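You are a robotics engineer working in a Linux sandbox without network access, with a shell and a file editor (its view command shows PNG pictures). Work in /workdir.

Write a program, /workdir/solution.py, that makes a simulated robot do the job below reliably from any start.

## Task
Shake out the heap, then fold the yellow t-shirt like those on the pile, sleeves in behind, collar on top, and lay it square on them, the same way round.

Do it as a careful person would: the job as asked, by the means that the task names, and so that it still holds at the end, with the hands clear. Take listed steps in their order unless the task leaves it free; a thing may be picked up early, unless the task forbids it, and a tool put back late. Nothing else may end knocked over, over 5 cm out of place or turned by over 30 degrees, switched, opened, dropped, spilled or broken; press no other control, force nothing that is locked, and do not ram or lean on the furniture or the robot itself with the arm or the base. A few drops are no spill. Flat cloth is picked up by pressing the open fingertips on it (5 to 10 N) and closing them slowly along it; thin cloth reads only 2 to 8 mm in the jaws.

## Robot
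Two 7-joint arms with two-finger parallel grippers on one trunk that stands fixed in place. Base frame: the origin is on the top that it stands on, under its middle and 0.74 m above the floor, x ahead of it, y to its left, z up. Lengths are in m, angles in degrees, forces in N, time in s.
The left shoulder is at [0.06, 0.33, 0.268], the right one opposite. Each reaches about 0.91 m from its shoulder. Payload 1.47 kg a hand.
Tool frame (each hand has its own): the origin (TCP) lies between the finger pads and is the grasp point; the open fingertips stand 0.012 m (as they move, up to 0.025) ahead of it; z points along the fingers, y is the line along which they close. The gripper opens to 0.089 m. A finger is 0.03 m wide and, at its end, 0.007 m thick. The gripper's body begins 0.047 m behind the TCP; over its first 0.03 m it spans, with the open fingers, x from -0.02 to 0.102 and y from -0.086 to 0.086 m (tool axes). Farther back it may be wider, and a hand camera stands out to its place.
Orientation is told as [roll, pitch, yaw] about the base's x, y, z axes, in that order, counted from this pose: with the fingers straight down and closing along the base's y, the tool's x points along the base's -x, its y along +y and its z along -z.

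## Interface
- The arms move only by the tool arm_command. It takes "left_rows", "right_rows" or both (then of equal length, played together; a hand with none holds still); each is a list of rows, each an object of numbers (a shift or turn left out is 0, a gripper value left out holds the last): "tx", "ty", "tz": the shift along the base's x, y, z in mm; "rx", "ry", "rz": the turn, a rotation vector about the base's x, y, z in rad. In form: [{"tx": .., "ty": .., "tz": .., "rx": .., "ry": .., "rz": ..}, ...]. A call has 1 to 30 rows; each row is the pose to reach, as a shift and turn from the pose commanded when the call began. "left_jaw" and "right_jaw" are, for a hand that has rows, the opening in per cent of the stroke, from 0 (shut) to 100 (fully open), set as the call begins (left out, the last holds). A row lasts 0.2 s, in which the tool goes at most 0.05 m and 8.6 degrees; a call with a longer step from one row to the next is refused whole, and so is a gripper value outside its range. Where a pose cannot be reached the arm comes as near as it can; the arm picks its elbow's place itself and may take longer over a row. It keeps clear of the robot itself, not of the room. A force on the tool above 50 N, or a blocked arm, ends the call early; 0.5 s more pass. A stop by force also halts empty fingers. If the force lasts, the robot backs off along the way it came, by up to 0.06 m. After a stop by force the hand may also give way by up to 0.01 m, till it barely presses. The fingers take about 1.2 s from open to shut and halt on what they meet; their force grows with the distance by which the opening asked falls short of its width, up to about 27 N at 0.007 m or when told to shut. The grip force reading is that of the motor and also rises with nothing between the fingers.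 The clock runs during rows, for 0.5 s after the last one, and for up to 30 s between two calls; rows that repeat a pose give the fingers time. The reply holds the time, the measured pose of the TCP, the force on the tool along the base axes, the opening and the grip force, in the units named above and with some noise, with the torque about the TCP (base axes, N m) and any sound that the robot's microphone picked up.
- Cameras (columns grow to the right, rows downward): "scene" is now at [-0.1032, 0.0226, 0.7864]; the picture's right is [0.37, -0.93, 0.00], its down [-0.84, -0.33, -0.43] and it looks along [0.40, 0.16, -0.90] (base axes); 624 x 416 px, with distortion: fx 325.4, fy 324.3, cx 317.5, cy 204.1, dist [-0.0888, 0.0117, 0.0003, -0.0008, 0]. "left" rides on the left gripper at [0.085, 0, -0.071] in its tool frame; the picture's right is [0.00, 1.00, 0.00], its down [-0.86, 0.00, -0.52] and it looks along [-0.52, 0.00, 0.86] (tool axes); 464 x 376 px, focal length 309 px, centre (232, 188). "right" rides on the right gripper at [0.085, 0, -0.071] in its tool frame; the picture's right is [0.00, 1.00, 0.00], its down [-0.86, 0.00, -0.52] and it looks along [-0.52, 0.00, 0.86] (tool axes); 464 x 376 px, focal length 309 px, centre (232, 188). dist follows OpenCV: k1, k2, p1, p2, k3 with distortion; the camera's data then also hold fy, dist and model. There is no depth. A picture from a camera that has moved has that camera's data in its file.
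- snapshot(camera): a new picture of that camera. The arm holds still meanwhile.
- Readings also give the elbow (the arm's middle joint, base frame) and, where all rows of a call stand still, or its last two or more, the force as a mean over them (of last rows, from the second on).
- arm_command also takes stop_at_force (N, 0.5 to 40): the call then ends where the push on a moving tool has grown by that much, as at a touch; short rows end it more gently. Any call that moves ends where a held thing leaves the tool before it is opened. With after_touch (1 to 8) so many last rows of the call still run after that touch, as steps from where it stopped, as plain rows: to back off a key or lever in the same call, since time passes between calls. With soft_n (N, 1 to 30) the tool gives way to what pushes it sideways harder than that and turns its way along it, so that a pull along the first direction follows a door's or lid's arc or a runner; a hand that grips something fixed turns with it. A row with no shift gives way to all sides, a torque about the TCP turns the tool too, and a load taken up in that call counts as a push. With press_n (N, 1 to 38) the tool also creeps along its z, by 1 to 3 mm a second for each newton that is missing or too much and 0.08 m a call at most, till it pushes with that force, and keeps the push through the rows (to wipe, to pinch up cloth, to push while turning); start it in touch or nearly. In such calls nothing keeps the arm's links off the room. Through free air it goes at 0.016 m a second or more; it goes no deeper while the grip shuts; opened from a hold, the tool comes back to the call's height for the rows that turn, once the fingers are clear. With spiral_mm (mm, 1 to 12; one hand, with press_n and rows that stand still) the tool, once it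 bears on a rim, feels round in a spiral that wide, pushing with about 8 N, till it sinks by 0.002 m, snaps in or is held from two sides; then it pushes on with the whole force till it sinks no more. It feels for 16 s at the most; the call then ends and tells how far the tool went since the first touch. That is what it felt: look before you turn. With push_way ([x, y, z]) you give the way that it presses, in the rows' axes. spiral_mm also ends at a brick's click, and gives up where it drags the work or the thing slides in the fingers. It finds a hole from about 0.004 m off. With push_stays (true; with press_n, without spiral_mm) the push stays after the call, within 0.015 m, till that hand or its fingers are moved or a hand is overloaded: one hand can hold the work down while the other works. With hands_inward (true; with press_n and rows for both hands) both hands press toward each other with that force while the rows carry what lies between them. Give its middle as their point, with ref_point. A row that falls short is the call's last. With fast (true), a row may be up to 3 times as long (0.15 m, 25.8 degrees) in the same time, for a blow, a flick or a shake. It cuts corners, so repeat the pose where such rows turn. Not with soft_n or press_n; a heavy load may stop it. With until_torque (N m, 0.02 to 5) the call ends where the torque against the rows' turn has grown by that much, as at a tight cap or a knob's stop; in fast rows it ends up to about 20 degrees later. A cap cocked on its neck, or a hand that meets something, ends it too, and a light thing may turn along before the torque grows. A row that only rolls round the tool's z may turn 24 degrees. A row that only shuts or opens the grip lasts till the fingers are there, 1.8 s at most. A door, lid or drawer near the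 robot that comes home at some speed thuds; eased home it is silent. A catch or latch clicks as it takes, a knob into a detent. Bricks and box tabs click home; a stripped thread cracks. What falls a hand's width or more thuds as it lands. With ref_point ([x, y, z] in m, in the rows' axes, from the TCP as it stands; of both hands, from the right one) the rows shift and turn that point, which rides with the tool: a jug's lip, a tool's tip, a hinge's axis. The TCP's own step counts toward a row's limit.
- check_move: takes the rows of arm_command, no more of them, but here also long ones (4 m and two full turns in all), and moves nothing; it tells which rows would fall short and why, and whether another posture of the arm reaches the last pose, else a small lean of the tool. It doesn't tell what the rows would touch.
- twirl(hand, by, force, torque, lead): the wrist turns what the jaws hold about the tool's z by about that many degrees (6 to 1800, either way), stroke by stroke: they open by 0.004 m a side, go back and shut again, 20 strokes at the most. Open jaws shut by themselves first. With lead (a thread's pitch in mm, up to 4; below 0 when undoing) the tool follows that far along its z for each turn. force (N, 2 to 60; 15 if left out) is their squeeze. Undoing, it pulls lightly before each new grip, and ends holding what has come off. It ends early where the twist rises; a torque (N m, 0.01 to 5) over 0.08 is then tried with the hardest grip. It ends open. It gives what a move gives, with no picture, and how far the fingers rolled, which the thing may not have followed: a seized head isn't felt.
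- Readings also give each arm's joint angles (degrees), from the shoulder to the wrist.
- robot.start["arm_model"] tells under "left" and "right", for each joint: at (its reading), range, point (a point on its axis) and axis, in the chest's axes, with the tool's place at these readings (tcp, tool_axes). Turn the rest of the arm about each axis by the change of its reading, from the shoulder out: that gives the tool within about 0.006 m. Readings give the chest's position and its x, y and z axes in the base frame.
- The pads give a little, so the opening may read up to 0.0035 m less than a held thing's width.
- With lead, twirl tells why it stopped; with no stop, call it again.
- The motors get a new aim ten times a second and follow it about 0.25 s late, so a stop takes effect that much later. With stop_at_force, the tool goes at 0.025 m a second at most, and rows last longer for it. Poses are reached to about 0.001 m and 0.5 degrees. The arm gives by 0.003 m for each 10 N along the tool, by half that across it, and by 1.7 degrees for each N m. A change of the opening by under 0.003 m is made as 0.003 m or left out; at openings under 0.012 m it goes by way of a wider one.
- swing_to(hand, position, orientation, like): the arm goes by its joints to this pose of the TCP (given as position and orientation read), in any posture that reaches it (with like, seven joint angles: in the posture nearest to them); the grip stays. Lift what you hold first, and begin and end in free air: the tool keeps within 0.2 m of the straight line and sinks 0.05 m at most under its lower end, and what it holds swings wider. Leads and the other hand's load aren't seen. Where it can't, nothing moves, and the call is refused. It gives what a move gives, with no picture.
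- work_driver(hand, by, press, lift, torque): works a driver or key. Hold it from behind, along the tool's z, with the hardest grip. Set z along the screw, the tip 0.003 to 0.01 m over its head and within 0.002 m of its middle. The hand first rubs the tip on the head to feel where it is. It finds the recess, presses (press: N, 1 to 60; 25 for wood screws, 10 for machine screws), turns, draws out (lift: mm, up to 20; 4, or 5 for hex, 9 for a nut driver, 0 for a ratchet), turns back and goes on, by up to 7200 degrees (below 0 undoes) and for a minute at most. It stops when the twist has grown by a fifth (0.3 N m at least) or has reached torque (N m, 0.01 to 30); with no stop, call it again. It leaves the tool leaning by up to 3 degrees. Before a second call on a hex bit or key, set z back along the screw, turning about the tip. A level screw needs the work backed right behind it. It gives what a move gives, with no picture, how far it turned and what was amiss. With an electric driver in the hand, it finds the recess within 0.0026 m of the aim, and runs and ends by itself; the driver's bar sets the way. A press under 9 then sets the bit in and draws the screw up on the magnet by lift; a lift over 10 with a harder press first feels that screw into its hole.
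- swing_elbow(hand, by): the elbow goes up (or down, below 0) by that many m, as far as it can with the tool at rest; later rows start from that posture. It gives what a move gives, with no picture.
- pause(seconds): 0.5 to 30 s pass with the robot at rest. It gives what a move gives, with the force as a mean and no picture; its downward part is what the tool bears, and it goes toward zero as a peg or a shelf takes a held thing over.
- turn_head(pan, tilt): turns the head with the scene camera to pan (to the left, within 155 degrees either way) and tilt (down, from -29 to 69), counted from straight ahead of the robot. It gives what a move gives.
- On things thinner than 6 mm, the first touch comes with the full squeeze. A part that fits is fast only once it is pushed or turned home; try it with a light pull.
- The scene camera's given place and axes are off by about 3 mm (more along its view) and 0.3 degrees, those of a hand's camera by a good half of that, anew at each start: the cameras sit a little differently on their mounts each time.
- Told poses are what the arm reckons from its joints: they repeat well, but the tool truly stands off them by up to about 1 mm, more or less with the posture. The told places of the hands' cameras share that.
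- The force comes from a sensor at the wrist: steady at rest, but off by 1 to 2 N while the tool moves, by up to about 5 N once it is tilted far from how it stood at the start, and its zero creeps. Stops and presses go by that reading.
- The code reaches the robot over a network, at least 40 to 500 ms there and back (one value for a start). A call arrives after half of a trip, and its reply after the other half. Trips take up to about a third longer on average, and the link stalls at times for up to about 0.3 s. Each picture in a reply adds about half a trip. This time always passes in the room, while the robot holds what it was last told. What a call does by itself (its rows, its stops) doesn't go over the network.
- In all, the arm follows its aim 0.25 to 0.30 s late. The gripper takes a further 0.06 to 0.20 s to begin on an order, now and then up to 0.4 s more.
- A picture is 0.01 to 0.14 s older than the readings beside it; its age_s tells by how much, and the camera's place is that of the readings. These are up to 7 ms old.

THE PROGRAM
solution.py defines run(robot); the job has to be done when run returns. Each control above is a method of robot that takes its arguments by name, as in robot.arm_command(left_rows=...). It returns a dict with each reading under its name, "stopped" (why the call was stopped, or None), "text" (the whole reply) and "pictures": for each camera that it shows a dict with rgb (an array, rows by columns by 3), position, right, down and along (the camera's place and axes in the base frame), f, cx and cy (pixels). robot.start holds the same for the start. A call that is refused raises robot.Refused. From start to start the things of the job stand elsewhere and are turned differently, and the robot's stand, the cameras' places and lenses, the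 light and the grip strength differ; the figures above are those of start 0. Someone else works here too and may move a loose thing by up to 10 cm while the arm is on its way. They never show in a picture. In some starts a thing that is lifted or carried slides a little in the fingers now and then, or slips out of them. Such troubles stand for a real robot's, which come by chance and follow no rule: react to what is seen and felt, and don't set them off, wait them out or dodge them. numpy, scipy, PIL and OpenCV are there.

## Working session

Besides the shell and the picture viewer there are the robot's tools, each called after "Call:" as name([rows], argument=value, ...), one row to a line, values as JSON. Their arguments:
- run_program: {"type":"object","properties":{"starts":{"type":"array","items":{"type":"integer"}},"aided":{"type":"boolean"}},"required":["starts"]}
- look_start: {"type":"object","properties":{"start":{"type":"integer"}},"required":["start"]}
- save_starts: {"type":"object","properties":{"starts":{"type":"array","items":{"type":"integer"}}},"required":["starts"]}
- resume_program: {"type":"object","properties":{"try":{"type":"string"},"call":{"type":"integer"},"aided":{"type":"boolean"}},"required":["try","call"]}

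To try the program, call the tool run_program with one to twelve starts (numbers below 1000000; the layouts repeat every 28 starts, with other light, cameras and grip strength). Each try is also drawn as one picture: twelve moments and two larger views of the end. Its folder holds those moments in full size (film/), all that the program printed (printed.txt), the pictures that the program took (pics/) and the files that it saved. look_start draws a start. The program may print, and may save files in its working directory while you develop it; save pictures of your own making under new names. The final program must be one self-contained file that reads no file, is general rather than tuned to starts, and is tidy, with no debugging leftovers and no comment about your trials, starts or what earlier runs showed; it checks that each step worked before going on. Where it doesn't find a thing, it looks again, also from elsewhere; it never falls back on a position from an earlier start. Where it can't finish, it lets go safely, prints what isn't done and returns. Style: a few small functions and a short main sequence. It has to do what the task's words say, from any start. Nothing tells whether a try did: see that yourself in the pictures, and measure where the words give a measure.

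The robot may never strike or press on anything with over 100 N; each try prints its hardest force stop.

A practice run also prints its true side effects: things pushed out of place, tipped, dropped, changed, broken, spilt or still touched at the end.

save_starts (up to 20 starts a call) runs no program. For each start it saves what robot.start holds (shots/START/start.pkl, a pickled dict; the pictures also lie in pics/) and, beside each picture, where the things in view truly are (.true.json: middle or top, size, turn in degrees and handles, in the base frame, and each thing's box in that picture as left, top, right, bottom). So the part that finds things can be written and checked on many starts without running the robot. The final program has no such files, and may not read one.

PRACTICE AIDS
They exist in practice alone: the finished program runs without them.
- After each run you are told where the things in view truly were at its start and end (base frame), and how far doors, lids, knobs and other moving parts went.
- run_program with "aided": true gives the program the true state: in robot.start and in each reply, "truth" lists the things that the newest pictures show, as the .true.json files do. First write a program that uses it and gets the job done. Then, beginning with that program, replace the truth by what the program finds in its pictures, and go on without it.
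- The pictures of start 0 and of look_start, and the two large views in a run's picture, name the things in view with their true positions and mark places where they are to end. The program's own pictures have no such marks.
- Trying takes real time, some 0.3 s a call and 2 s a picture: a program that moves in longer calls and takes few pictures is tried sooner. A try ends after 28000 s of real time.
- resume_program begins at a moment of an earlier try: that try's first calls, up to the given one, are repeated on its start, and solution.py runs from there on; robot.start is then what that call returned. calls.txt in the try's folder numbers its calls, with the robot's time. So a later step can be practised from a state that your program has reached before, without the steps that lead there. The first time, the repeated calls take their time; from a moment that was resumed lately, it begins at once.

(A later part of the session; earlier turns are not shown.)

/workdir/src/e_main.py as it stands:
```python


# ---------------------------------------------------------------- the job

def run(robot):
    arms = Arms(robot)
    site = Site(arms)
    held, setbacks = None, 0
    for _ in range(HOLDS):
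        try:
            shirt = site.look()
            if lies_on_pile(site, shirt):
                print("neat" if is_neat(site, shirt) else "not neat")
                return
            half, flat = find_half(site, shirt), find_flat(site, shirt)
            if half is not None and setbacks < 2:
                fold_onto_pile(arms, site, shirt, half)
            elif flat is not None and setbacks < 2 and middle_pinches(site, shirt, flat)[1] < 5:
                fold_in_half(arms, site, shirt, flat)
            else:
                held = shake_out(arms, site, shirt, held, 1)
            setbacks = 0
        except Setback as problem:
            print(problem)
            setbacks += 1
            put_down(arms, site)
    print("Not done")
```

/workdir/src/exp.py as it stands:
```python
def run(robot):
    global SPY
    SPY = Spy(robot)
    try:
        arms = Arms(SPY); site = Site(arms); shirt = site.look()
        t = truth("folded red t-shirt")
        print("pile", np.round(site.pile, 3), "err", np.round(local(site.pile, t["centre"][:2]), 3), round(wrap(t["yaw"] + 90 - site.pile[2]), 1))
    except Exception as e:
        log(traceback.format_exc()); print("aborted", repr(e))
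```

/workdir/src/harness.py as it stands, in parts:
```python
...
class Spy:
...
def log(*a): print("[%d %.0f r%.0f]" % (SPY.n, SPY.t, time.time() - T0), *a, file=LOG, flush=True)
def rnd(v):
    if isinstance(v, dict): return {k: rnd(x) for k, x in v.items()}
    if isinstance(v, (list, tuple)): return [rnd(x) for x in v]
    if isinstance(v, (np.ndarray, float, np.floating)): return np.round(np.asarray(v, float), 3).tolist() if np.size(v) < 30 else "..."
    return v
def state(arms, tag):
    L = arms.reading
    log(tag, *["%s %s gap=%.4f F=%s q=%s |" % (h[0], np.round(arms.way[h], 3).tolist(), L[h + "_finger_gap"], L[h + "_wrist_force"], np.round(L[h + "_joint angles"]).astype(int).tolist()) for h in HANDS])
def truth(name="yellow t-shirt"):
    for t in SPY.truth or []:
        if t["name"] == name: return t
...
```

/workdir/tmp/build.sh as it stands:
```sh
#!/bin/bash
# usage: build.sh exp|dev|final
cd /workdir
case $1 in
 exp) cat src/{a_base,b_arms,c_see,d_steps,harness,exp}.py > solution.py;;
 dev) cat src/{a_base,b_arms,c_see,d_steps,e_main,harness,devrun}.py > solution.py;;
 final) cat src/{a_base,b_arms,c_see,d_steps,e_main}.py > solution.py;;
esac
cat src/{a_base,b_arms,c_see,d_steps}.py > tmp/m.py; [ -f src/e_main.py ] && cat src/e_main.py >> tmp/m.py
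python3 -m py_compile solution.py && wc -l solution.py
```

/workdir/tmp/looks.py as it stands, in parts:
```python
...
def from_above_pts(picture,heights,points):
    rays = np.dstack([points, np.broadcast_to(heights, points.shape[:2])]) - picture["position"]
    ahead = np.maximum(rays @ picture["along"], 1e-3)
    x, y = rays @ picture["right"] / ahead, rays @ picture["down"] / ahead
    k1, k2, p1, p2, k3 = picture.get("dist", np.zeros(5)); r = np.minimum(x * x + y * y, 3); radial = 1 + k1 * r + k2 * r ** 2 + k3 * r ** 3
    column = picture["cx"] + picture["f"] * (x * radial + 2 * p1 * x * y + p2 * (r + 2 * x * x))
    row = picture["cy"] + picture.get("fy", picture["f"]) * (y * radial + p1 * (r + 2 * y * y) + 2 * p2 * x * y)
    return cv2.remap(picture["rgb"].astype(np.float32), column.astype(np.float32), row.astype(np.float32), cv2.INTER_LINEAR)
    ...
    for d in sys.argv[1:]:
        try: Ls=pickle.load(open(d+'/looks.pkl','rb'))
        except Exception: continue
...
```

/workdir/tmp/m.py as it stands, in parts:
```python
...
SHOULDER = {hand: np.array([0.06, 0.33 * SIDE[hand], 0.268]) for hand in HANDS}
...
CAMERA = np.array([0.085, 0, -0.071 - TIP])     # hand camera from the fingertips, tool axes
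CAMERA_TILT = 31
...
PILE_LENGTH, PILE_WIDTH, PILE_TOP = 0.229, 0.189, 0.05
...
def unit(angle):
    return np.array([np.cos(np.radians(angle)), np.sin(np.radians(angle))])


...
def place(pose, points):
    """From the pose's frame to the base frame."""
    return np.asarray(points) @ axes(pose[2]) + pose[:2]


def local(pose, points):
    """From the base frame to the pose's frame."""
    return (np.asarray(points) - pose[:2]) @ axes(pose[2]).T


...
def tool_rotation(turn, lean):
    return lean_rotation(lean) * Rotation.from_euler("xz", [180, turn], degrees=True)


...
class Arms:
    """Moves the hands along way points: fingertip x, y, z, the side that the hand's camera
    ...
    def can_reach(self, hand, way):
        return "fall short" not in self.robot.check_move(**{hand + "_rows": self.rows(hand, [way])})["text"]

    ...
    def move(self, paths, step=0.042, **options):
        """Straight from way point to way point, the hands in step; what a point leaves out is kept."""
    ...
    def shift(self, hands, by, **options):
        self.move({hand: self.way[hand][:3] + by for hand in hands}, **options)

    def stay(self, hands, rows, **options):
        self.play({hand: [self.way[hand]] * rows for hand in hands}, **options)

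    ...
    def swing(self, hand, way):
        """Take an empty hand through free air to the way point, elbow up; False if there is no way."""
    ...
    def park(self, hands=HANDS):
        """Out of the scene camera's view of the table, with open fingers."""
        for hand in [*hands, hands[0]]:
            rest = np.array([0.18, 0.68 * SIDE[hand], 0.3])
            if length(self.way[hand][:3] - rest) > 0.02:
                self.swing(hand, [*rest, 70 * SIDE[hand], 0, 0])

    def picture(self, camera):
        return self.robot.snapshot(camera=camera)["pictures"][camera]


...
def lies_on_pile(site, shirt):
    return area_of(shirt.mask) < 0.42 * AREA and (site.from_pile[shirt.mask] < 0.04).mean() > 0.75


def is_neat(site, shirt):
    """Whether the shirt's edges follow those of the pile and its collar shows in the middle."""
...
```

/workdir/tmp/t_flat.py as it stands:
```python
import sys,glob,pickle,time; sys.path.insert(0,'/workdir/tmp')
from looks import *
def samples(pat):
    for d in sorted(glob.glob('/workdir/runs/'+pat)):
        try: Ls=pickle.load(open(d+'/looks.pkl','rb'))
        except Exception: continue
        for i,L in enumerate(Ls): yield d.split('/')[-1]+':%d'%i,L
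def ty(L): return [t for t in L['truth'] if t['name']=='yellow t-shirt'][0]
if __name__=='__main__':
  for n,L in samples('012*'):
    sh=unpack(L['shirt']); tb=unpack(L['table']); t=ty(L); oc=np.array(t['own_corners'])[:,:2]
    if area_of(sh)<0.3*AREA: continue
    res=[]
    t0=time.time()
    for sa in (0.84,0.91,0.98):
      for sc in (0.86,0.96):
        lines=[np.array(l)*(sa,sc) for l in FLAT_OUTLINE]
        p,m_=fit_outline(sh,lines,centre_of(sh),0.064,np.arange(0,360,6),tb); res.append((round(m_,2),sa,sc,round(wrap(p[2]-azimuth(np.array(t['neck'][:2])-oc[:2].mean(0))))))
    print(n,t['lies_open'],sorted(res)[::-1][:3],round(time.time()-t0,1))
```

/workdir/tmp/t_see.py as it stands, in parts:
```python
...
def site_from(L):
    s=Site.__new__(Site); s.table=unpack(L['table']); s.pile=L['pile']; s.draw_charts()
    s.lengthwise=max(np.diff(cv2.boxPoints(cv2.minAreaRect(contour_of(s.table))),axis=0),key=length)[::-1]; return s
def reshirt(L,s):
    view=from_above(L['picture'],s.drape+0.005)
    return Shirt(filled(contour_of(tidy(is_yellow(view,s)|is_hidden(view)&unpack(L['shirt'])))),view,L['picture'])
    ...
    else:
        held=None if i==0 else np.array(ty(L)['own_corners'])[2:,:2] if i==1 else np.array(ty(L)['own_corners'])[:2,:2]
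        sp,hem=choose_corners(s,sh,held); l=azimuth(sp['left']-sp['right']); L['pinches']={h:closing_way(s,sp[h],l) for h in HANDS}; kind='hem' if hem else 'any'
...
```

View /workdir/tmp/a.png

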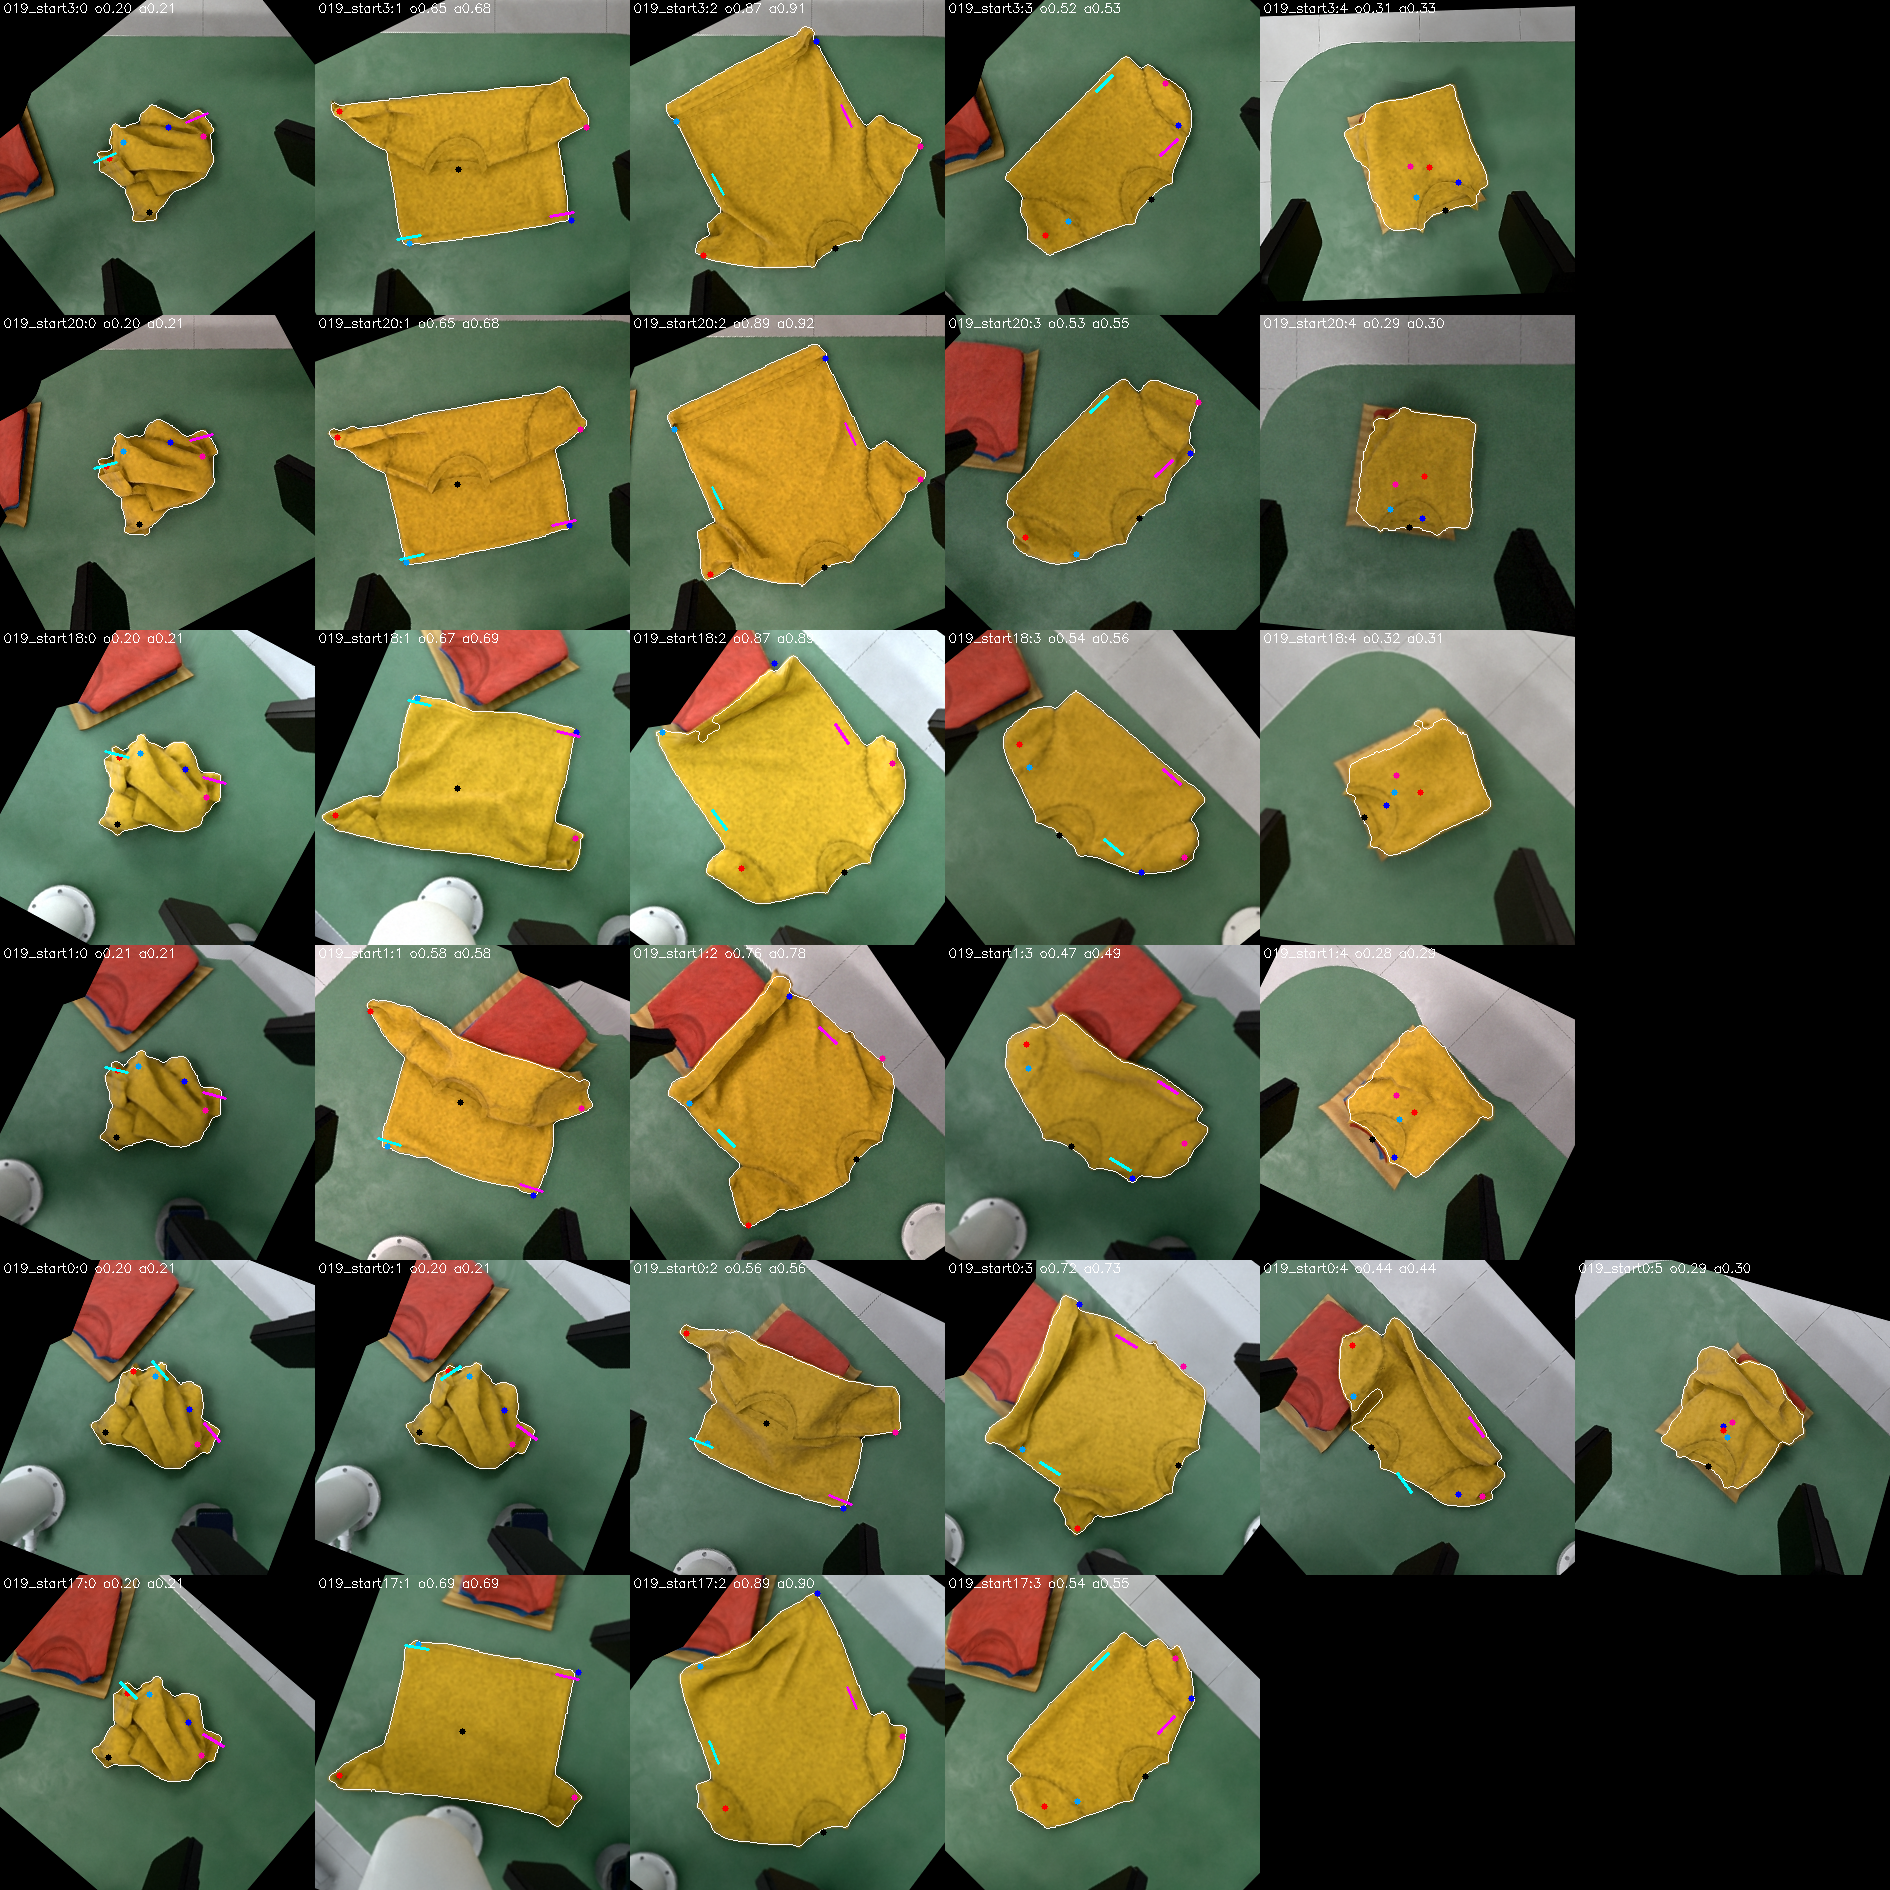

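```bash
cd /workdir && cat > tmp/packets.py <<'EOF'
"""packets.py PATTERN: last look of each run in the true pile frame"""
import sys; sys.path.insert(0,'/workdir/tmp')
from t_see import *
ims=[]
for d in sorted(glob.glob('/workdir/runs/'+sys.argv[1])):
    try: Ls=pickle.load(open(d+'/looks.pkl','rb'))
    except Exception: continue
    for i,L in enumerate(Ls):
        s=site_from(L); sh=reshirt(L,s)
        if not lies_on_pile(s,sh): continue
        red=[t for t in (L['truth'] or []) if t['name'].startswith('folded red')]
        pose=np.array([*red[0]['centre'][:2],red[0]['yaw']+90]) if red else s.pile
        px=0.0008; N=390; a=(np.arange(N)-N/2)*px
        pts=place(pose,np.stack(np.meshgrid(-a,-a,indexing='ij'),-1))
        v=from_above_pts(L['picture'],0.07,pts); v=v*200/np.percentile(v[150:240,150:240,0],60)
        im=np.ascontiguousarray(v.clip(0,255).astype(np.uint8)[...,::-1])
        P=lambda q:np.rint((N/2-np.asarray(q)/px)[...,::-1]).astype(np.int32)
        for g,col in ((0,(255,255,255)),(0.025,(255,0,0))): cv2.polylines(im,[P(np.array([(1,1),(1,-1),(-1,-1),(-1,1)])*(PILE_LENGTH/2+g,PILE_WIDTH/2+g))],True,col,1)
        txt=d.split('/')[-1].replace('start','')+':%d'%i
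        if L['truth']:
            t=ty(L); txt+=' top%.3f '%t['top_z']+str(np.round(local(pose,t['centre'][:2]),3))
            for k,p in enumerate(t['own_corners']): cv2.circle(im,tuple(P(local(pose,p[:2])).tolist()),3,[(255,0,0),(255,160,0),(0,0,255),(160,0,255)][k],-1)
            cv2.circle(im,tuple(P(local(pose,t['neck'][:2])).tolist()),3,(0,0,0),-1)
        cv2.putText(im,txt,(3,13),0,0.48,(255,255,255),1); cv2.putText(im,'neat' if is_neat(s,sh) else 'NOT neat',(3,N-6),0,0.5,(255,255,255),1); ims.append(im)
W=min(5,len(ims)); ims+=[ims[0]*0]*(-len(ims)%W)
cv2.imwrite('/workdir/tmp/a.png',np.vstack([np.hstack(ims[i:i+W]) for i in range(0,len(ims),W)]))
EOF
python3 tmp/packets.py '019*'; grep -v "fit_outline\|find_seam" runs/019_start17/log.txt | grep "^\[" | tail -9 | cut -c1-400; grep -v "fit_outline\|find_seam" runs/019_start0/log.txt | head -9 | cut -c1-400; for s in 3 20 18 1; do grep "TAKE\|closed\|let_go" runs/019_start$s/log.txt | tail -3| cut -c1-330; done; python3 -c "
import pickle; L=pickle.load(open('runs/019_start3/looks.pkl','rb')); print(L[-1]['truth'])"
```

```text
[79 184 r513] find_flat -> None
[82 189 r517] TAKE {'left': [0.52, 0.007, 316.0], 'right': [0.4, -0.117, 316.0]} -13.0
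[90 203 r558] closed {'left': (0.0068, np.float64(0.006)), 'right': (0.0064, np.float64(0.005))}
[90 203 r558] after pinch l [0.523, 0.003, 0.006, 46.0, 0.432, -0.417] gap=0.0068 F=[0.4, -0.6, 8.0] q=[34, 33, 1, 106, -1, 40, 82] | r [0.403, -0.116, 0.005, 45.9, 0.487, 0.503] gap=0.0064 F=[0.7, 0.4, 8.9] q=[30, 10, 2, 144, 0, 26, -14] |
[92 211 r601] SETBACK ('a move of the arms fell short',) ['run:904', 'run:820', 'fold_onto_pile:781', 'carry:245', 'move:227', 'play:209']
[92 211 r601] before put_down l [0.692, 0.132, 0.397, -10.625, 17.353, -4.043] gap=0.0064 F=[9.3, -8.7, 10.7] q=[17, 27, 2, 55, -2, 81, 8] | r [0.521, 0.178, 0.382, -10.002, 15.502, 16.867] gap=0.0060 F=[-10.0, 9.3, -11.2] q=[42, 25, 9, 63, -5, 69, 60] |
[94 213 r613]   TEXT arm_command ['right hand out of reach, approached as far as the arm can: row 1 (row 1: the arm would meet the other arm; short by 0.016 m and 1.0 degrees)']
[94 213 r613] SETBACK ('a move of the arms fell short',) ['run:904', 'run:829', 'g:868', 'put_down:596', 'move:227', 'play:209']
[94 213 r613] Traceback (most recent call last):
[11 24 r19] LOOK 0 area 0.21 pile [0.455, 0.179, 139.5] {'top_z': 0.073, 'lies_open': 0.2} [('red', [0.451, 0.178], 139), ('blue', [0.446, 0.191], 136), ('bamb', [0.449, 0.185], 138)]
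[11 24 r19] find_half -> None
[11 24 r19] find_flat -> None
[11 24 r24] choose_corners -> [{'left': [0.302, 0.085], 'right': [0.184, -0.013]}, False]
[11 24 r24] TAKE {'left': [0.302, 0.085, 39.9], 'right': [0.184, -0.013, 39.9]} 90
[14 30 r28] REFUSED swing_to {'hand': 'right', 'position': [0.184, -0.013, 0.184], 'orientation': [0.0, 0.0, 129.9], 'like': [68.624, 0.0, 0.0, 100.0, 0.0, 80.0, 118.724]} it found no way there; nothing moved
[18 38 r35] REFUSED swing_to {'hand': 'right', 'position': [0.184, -0.013, 0.184], 'orientation': [0.0, 0.0, -50.1], 'like': [68.624, 0.0, 0.0, 100.0, 0.0, 80.0, -61.276]} it found no way there; nothing moved
[19 42 r37] SETBACK ('the hands cannot get to the cloth',) ['run:904', 'run:824', 'shake_out:675', 'take:897', 'take:540', 'hover_over:520']
[19 42 r37] before put_down l [0.179, 0.68, 0.3, 69.9, 0.153, -0.163] gap=0.0889 F=[0.0, 0.2, -0.6] q=[-69, -21, -2, 122, -1, 79, -1] | r [0.18, -0.68, 0.3, -69.9, 0.06, 0.128] gap=0.0889 F=[0.5, 0.0, -0.1] q=[-69, -21, -2, 122, -1, 79, -1] |
[82 207 r550] TAKE {'left': [0.506, -0.003, 315.0], 'right': [0.384, -0.126, 315.0]} 20.0
[90 222 r592] closed {'left': (0.0061, np.float64(0.004)), 'right': (0.0068, np.float64(0.005))}
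[93 235 r680] before let_go l [0.576, 0.3, 0.068, 20.695, 0.0, 0.0] gap=0.0061 F=[-0.4, 1.1, 1.3] q=[21, 20, -19, 117, 8, 44, 18] | r [0.415, 0.241, 0.068, 20.193, 0.0, 0.0] gap=0.0065 F=[0.1, 0.6, 1.5] q=[50, 49, 14, 68, -11, 64, 43] |
[82 200 r517] TAKE {'left': [0.51, 0.017, 315.5], 'right': [0.388, -0.106, 315.5]} -6.0
[90 216 r561] closed {'left': (0.0073, np.float64(0.005)), 'right': (0.0076, np.float64(0.005))}
[93 230 r645] before let_go l [0.611, 0.178, 0.068, -4.886, 0.0, 0.0] gap=0.0063 F=[-0.2, 1.0, 2.2] q=[31, 29, -18, 103, 11, 49, 3] | r [0.441, 0.195, 0.068, -5.086, 0.0, 0.0] gap=0.0069 F=[0.2, 0.7, 2.1] q=[48, 43, 8, 78, -6, 59, 62] |
[82 179 r486] TAKE {'left': [0.24, -0.059, 230.0], 'right': [0.372, -0.17, 230.0]} 118.0
[90 195 r541] closed {'left': (0.005, np.float64(0.005)), 'right': (0.0061, np.float64(0.005))}
[93 209 r622] before let_go l [0.48, 0.263, 0.068, -62.843, 0.0, 0.0] gap=0.0050 F=[0.5, 0.3, 0.9] q=[45, 6, -36, 138, 5, 38, -58] | r [0.56, 0.112, 0.068, -63.142, 0.0, 0.0] gap=0.0050 F=[0.2, 0.8, 1.0] q=[30, 50, 19, 69, -16, 64, 112] |
[82 194 r536] TAKE {'left': [0.183, 0.09, 238.5], 'right': [0.33, -0.0, 238.5]} 132.5
[90 208 r586] closed {'left': (0.0061, np.float64(0.005)), 'right': (0.0061, np.float64(0.007))}
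[93 221 r681] before let_go l [0.396, 0.105, 0.068, -48.428, 0.0, 0.0] gap=0.0061 F=[0.9, -0.4, 0.3] q=[11, 1, 23, 142, -1, 38, -14] | r [0.512, -0.022, 0.068, -48.428, 0.0, 0.0] gap=0.0051 F=[-0.1, 0.7, 1.6] q=[35, 24, -1, 110, 0, 46, 83] |
[{'name': 'yellow t-shirt', 'centre': [0.459, 0.329, 0.062], 'corners': [[0.4, 0.2, 0.045], [0.587, 0.274, 0.059], [0.499, 0.458, 0.052], [0.325, 0.385, 0.061]], 'top_z': 0.089, 'own_corners': [[0.405, 0.253, 0.064], [0.377, 0.332, 0.052], [0.434, 0.308, 0.051], [0.436, 0.344, 0.068]], 'lies_open': 0.31, 'neck': [0.352, 0.277, 0.045]}, {'name': 'folded red t-shirt', 'centre': [0.459, 0.33, 0.039], 'size': [0.189, 0.229, 0.021], 'yaw': 109.0, 'tilt': 0, 'foot_top_z': [0.029, 0.05]}, {'name': 'folded blue t-shirt', 'centre': [0.446, 0.331, 0.018], 'size': [0.189, 0.229, 0.021], 'yaw': 106.0, 'tilt': 0, 'foot_top_z': [0.006, 0.03]}, {'name': 'bamboo board', 'centre': [0.451, 0.331, 0.004], 'size': [0.22, 0.25, 0.008], 'yaw': 108.0, 'tilt': 0, 'foot_top_z': [0.0, 0.008]}]
```

View /workdir/tmp/a.png

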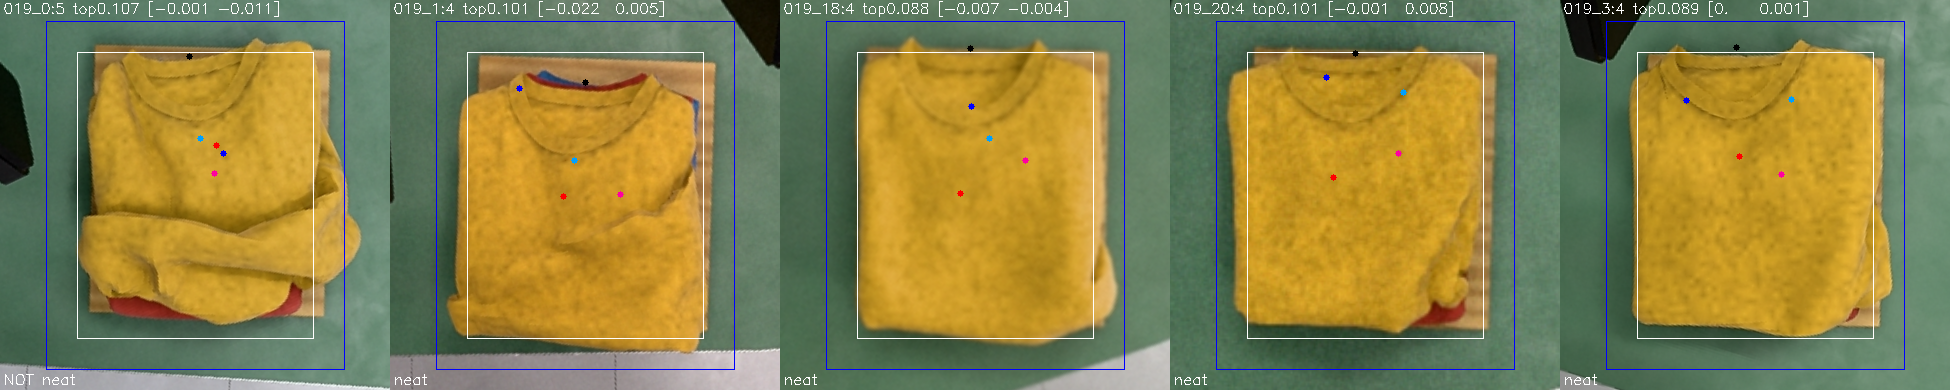

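View /workdir/runs/019_start3/film.png

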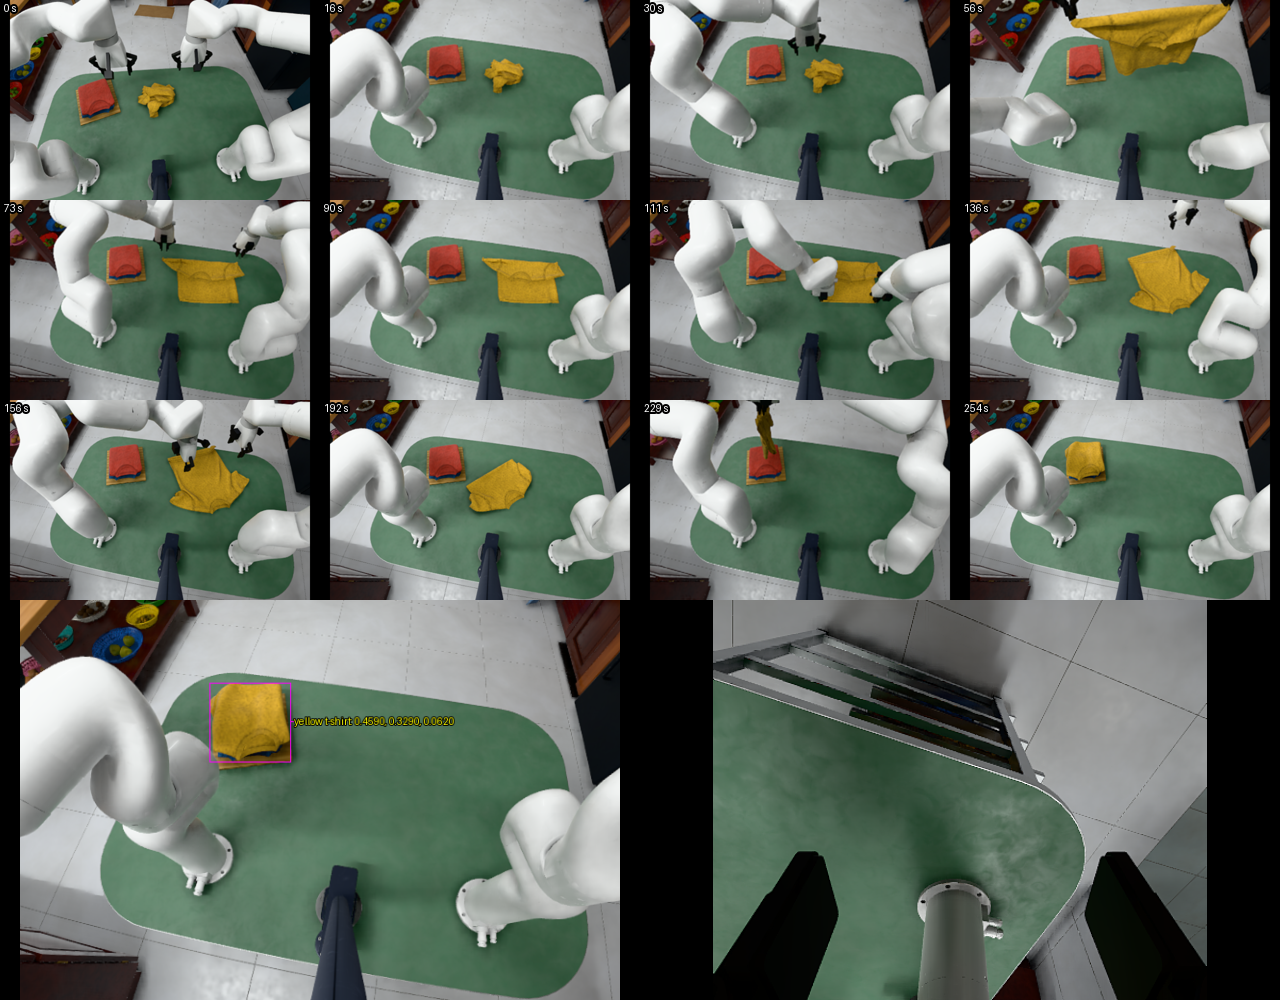

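```bash
cd /workdir && tail -3 runs/019_start20/calls.txt | cut -c1-200; cat src/res.py | head -20; cat > src/exp.py <<'EOF'

def side_view(arms, hand, target, bearing, dist, height, name):
    """camera at dist from target along bearing+180, looking at target"""
    cam = np.array([*target[:2] - unit(bearing) * dist, height])
    tilt = np.degrees(np.arctan2(dist, height - target[2])) + CAMERA_TILT
    if tilt > 80: tilt -= 2 * CAMERA_TILT; turn = bearing + 180
    else: turn = bearing
    lean = unit(bearing) * tilt
    tip = cam - tool_rotation(turn, lean).apply(CAMERA)
    ok = arms.swing(hand, [*tip, turn, *lean])
    log("view", name, ok, rnd(tip))
    if ok:
        cv2.imwrite(name + ".png", arms.picture(hand)["rgb"][..., ::-1]); t = truth(); log("top", t and t["top_z"], t and t["centre"])

def run(robot):
    global SPY
    SPY = Spy(robot)
    try:
        arms = Arms(SPY); pile = np.array([0.524, 0.258, 174.0]); c = np.array([*pile[:2], 0.06])
        def views(tag):
            side_view(arms, "left", c, -5, 0.27, 0.2, tag + "_a")
            side_view(arms, "left", c, -70, 0.27, 0.2, tag + "_b")
            arms.park()
            side_view(arms, "right", c, 70, 0.27, 0.2, tag + "_c")
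            arms.park()
        views("v0")
        for spot in ((-0.085, -0.06), (-0.085, 0.06), (0.08, 0.065), (0.08, -0.065)):
            p = place(pile, spot)
            arms.swing("left", [*p, 0.14, pile[2] - 180, 0, 0]); arms.stay(["left"], 1, jaw=20)
            arms.move({"left": [*p, 0.055]}, step=0.01, stop_at_force=4); state(arms, "pat")
            arms.stay(["left"], 3); arms.shift(["left"], [0, 0, 0.08])
        arms.stay(["left"], 1, jaw=100)
        views("v1")
        # reach probes
        for hand, pts in (("right", [SHOULDER["right"][:2] + r * unit(b) for b in (10, 35, 60) for r in (0.21, 0.19, 0.17, 0.15, 0.13)]),
                          ("left", [np.array(p) for p in ((0.2, 0), (0.17, 0), (0.15, 0), (0.13, 0), (0.11, 0), (0.15, -0.07), (0.12, -0.07), (0.1, -0.1), (0.07, -0.12), (0.14, 0.07), (0.11, 0.08))])):
            arms.park()
            for turn in (45, -45, 135, -135):
                arms.swing(hand, [0.3, -0.15 if hand == "right" else 0.0, 0.2, turn, 0, 0])
                log(hand, turn, [(rnd(p), "".join("01"[arms.can_reach(hand, [*p, z, turn, 0, 0])] for z in (0.015, 0.2))) for p in pts])
    except Exception as e:
        log(traceback.format_exc()); print("aborted", repr(e))
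EOF
bash tmp/build.sh exp
```

```text
101 247.7 s swing_to
102 248.2 s snapshot
103 251.0 s swing_to

def old_site(arms, path, i):
    L = pickle.load(open(path + "/looks.pkl", "rb"))[i]
    unpack = lambda b: np.unpackbits(b)[:GRID.shape[0] * GRID.shape[1]].reshape(GRID.shape[:2]) > 0
    site = Site.__new__(Site); site.arms = arms; site.table = unpack(L["table"]); site.pile = L["pile"]; site.draw_charts()
    return site, unpack(L["shirt"]), L
def peek(arms, tag, cams=("scene",)):
    for c in cams:
        arms.picture(c)
        log(tag, c, [(t["name"][:10], t["centre"], t.get("yaw")) for t in SPY.truth])
def run(robot):
    global SPY
    SPY = Spy(robot)
    try: main(SPY)
    except (Setback, robot.Refused) as e:
        log(traceback.format_exc()); print("aborted", repr(e))
912 solution.py
```

Call:
resume_program(try="019_start20", call=103, aided=true)

```text
start 20: the program ran to its end; ended at 461 s after 254 calls; force stops 0; side effects: none; picture: runs/020_start20/film.png
truly, at the start (base frame, m): yellow t-shirt middle [0.484, -0.093, 0.028], its own corners (two of the hem, then the upper outer ends) [[0.545, -0.119, 0.002], [0.527, -0.029, 0.002], [0.5, 0.002, 0.001], [0.518, -0.18, 0.001]], the middle of its top edge [0.388, -0.061, 0.002], 20% lying open; folded red t-shirt middle [0.524, 0.258, 0.039], turned 84.0 degrees; folded blue t-shirt middle [0.515, 0.272, 0.018], turned 81.0 degrees; bamboo board middle [0.518, 0.262, 0.004], turned 82.0 degrees
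truly, at the end (base frame, m): yellow t-shirt middle [0.503, 0.26, 0.058], its own corners (two of the hem, then the upper outer ends) [[0.468, 0.263, 0.062], [0.486, 0.325, 0.054], [0.45, 0.293, 0.051], [0.514, 0.306, 0.051]], the middle of its top edge [0.396, 0.236, 0.048], 32% lying open; folded red t-shirt middle [0.525, 0.258, 0.039], turned 84.0 degrees; folded blue t-shirt middle [0.515, 0.272, 0.018], turned 81.0 degrees; bamboo board middle [0.518, 0.262, 0.004], turned 82.0 degrees
```

```bash
cd /workdir; cut -c1-520 runs/020_start20/log.txt | grep -v "TEXT check_move"; grep "TEXT check_move" runs/020_start20/log.txt | sed 's/.*TEXT//; s/[0-9.]\+//g' | sort | uniq -c; cd runs/020_start20; ls; python3 -c "
import cv2,numpy as np,os
g=lambda n: cv2.imread(n+'.png') if os.path.exists(n+'.png') else np.zeros((376,464,3),np.uint8)
cv2.imwrite('/workdir/tmp/a.png',cv2.resize(np.vstack([np.hstack([g(v+'_'+k) for k in 'abc']) for v in ('v0','v1')]),None,fx=1.35,fy=1.35,interpolation=cv2.INTER_CUBIC))"
```

```text
[1 262 r656] view v0_a True [0.377, 0.271, 0.164]
[2 262 r657] top 0.084 [0.503, 0.259, 0.059]
[3 268 r660] view v0_b True [0.473, 0.397, 0.164]
[4 268 r661] top 0.084 [0.503, 0.259, 0.059]
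[6 275 r667] view v0_c True [0.473, 0.119, 0.164]
[7 275 r668] top 0.084 [0.503, 0.259, 0.059]
[11 289 r681] pat l [0.615, 0.309, 0.055, -5.9, 0.099, -0.01] gap=0.0182 F=[-0.3, -0.7, 1.6] q=[16, 27, -15, 107, 10, 47, -10] | r [0.18, -0.679, 0.3, -70.2, 0.128, -0.06] gap=0.0888 F=[0.1, -0.3, 0.3] q=[-69, -21, -2, 122, -1, 79, 0] |
[16 300 r708] pat l [0.603, 0.188, 0.06, -6.2, 0.011, 0.099] gap=0.0182 F=[-0.1, -0.2, 2.8] q=[26, 28, -13, 105, 8, 48, 3] | r [0.18, -0.679, 0.3, -70.2, 0.128, -0.06] gap=0.0888 F=[-0.4, -0.3, 0.3] q=[-69, -21, -2, 122, -1, 79, 0] |
[21 311 r733] pat l [0.439, 0.202, 0.059, -5.9, -0.01, -0.099] gap=0.0182 F=[-0.4, 0.2, 2.8] q=[19, 1, 0, 142, 0, 36, 13] | r [0.18, -0.679, 0.3, -70.2, 0.128, -0.06] gap=0.0888 F=[-0.3, -0.4, 0.2] q=[-69, -21, -2, 122, -1, 79, 0] |
[26 321 r762] pat l [0.452, 0.331, 0.057, -5.9, -0.01, -0.099] gap=0.0182 F=[-0.3, -0.5, 2.7] q=[1, 0, -1, 144, 0, 36, -6] | r [0.18, -0.679, 0.3, -70.2, 0.128, -0.06] gap=0.0888 F=[0.1, -0.3, 0.1] q=[-69, -21, -2, 122, -1, 79, 0] |
[30 330 r781] view v1_a True [0.377, 0.271, 0.164]
[31 330 r782] top 0.079 [0.503, 0.26, 0.058]
[32 336 r786] view v1_b True [0.473, 0.397, 0.164]
[33 336 r786] top 0.079 [0.503, 0.26, 0.058]
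[35 343 r792] view v1_c True [0.473, 0.119, 0.164]
[36 343 r793] top 0.079 [0.503, 0.26, 0.058]
[68 351 r807] right 45 [([0.267, -0.294], '11'), ([0.247, -0.297], '11'), ([0.227, -0.3], '11'), ([0.208, -0.304], '11'), ([0.188, -0.307], '11'), ([0.232, -0.21], '11'), ([0.216, -0.221], '11'), ([0.199, -0.232], '11'), ([0.183, -0.244], '11'), ([0.166, -0.255], '11'), ([0.165, -0.148], '11'), ([0.155, -0.165], '11'), ([0.145, -0.183], '11'), ([0.135, -0.2], '11'), ([0.125, -0.217], '11')]
[99 366 r819] right -45 [([0.267, -0.294], '11'), ([0.247, -0.297], '11'), ([0.227, -0.3], '11'), ([0.208, -0.304], '11'), ([0.188, -0.307], '11'), ([0.232, -0.21], '11'), ([0.216, -0.221], '11'), ([0.199, -0.232], '11'), ([0.183, -0.244], '11'), ([0.166, -0.255], '11'), ([0.165, -0.148], '11'), ([0.155, -0.165], '11'), ([0.145, -0.183], '11'), ([0.135, -0.2], '11'), ([0.125, -0.217], '11')]
[130 381 r830] right 135 [([0.267, -0.294], '11'), ([0.247, -0.297], '11'), ([0.227, -0.3], '11'), ([0.208, -0.304], '11'), ([0.188, -0.307], '11'), ([0.232, -0.21], '11'), ([0.216, -0.221], '11'), ([0.199, -0.232], '11'), ([0.183, -0.244], '11'), ([0.166, -0.255], '11'), ([0.165, -0.148], '11'), ([0.155, -0.165], '11'), ([0.145, -0.183], '11'), ([0.135, -0.2], '11'), ([0.125, -0.217], '11')]
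[161 398 r843] right -135 [([0.267, -0.294], '11'), ([0.247, -0.297], '11'), ([0.227, -0.3], '11'), ([0.208, -0.304], '11'), ([0.188, -0.307], '11'), ([0.232, -0.21], '11'), ([0.216, -0.221], '11'), ([0.199, -0.232], '11'), ([0.183, -0.244], '11'), ([0.166, -0.255], '11'), ([0.165, -0.148], '11'), ([0.155, -0.165], '11'), ([0.145, -0.183], '11'), ([0.135, -0.2], '11'), ([0.125, -0.217], '11')]
[185 417 r854] left 45 [([0.2, 0.0], '11'), ([0.17, 0.0], '11'), ([0.15, 0.0], '11'), ([0.13, 0.0], '11'), ([0.11, 0.0], '11'), ([0.15, -0.07], '11'), ([0.12, -0.07], '11'), ([0.1, -0.1], '11'), ([0.07, -0.12], '11'), ([0.14, 0.07], '11'), ([0.11, 0.08], '11')]
[208 428 r863] left -45 [([0.2, 0.0], '11'), ([0.17, 0.0], '11'), ([0.15, 0.0], '11'), ([0.13, 0.0], '11'), ([0.11, 0.0], '11'), ([0.15, -0.07], '11'), ([0.12, -0.07], '11'), ([0.1, -0.1], '11'), ([0.07, -0.12], '11'), ([0.14, 0.07], '11'), ([0.11, 0.08], '11')]
[231 441 r875] left 135 [([0.2, 0.0], '11'), ([0.17, 0.0], '11'), ([0.15, 0.0], '11'), ([0.13, 0.0], '11'), ([0.11, 0.0], '11'), ([0.15, -0.07], '11'), ([0.12, -0.07], '11'), ([0.1, -0.1], '11'), ([0.07, -0.12], '11'), ([0.14, 0.07], '11'), ([0.11, 0.08], '11')]
[254 452 r885] left -135 [([0.2, 0.0], '11'), ([0.17, 0.0], '11'), ([0.15, 0.0], '11'), ([0.13, 0.0], '11'), ([0.11, 0.0], '11'), ([0.15, -0.07], '11'), ([0.12, -0.07], '11'), ([0.1, -0.1], '11'), ([0.07, -0.12], '11'), ([0.14, 0.07], '11'), ([0.11, 0.08], '11')]
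calls.txt
film
film.png
log.txt
pics
printed.txt
solution.py
v0_a.png
v0_b.png
v0_c.png
v1_a.png
v1_b.png
v1_c.png
```

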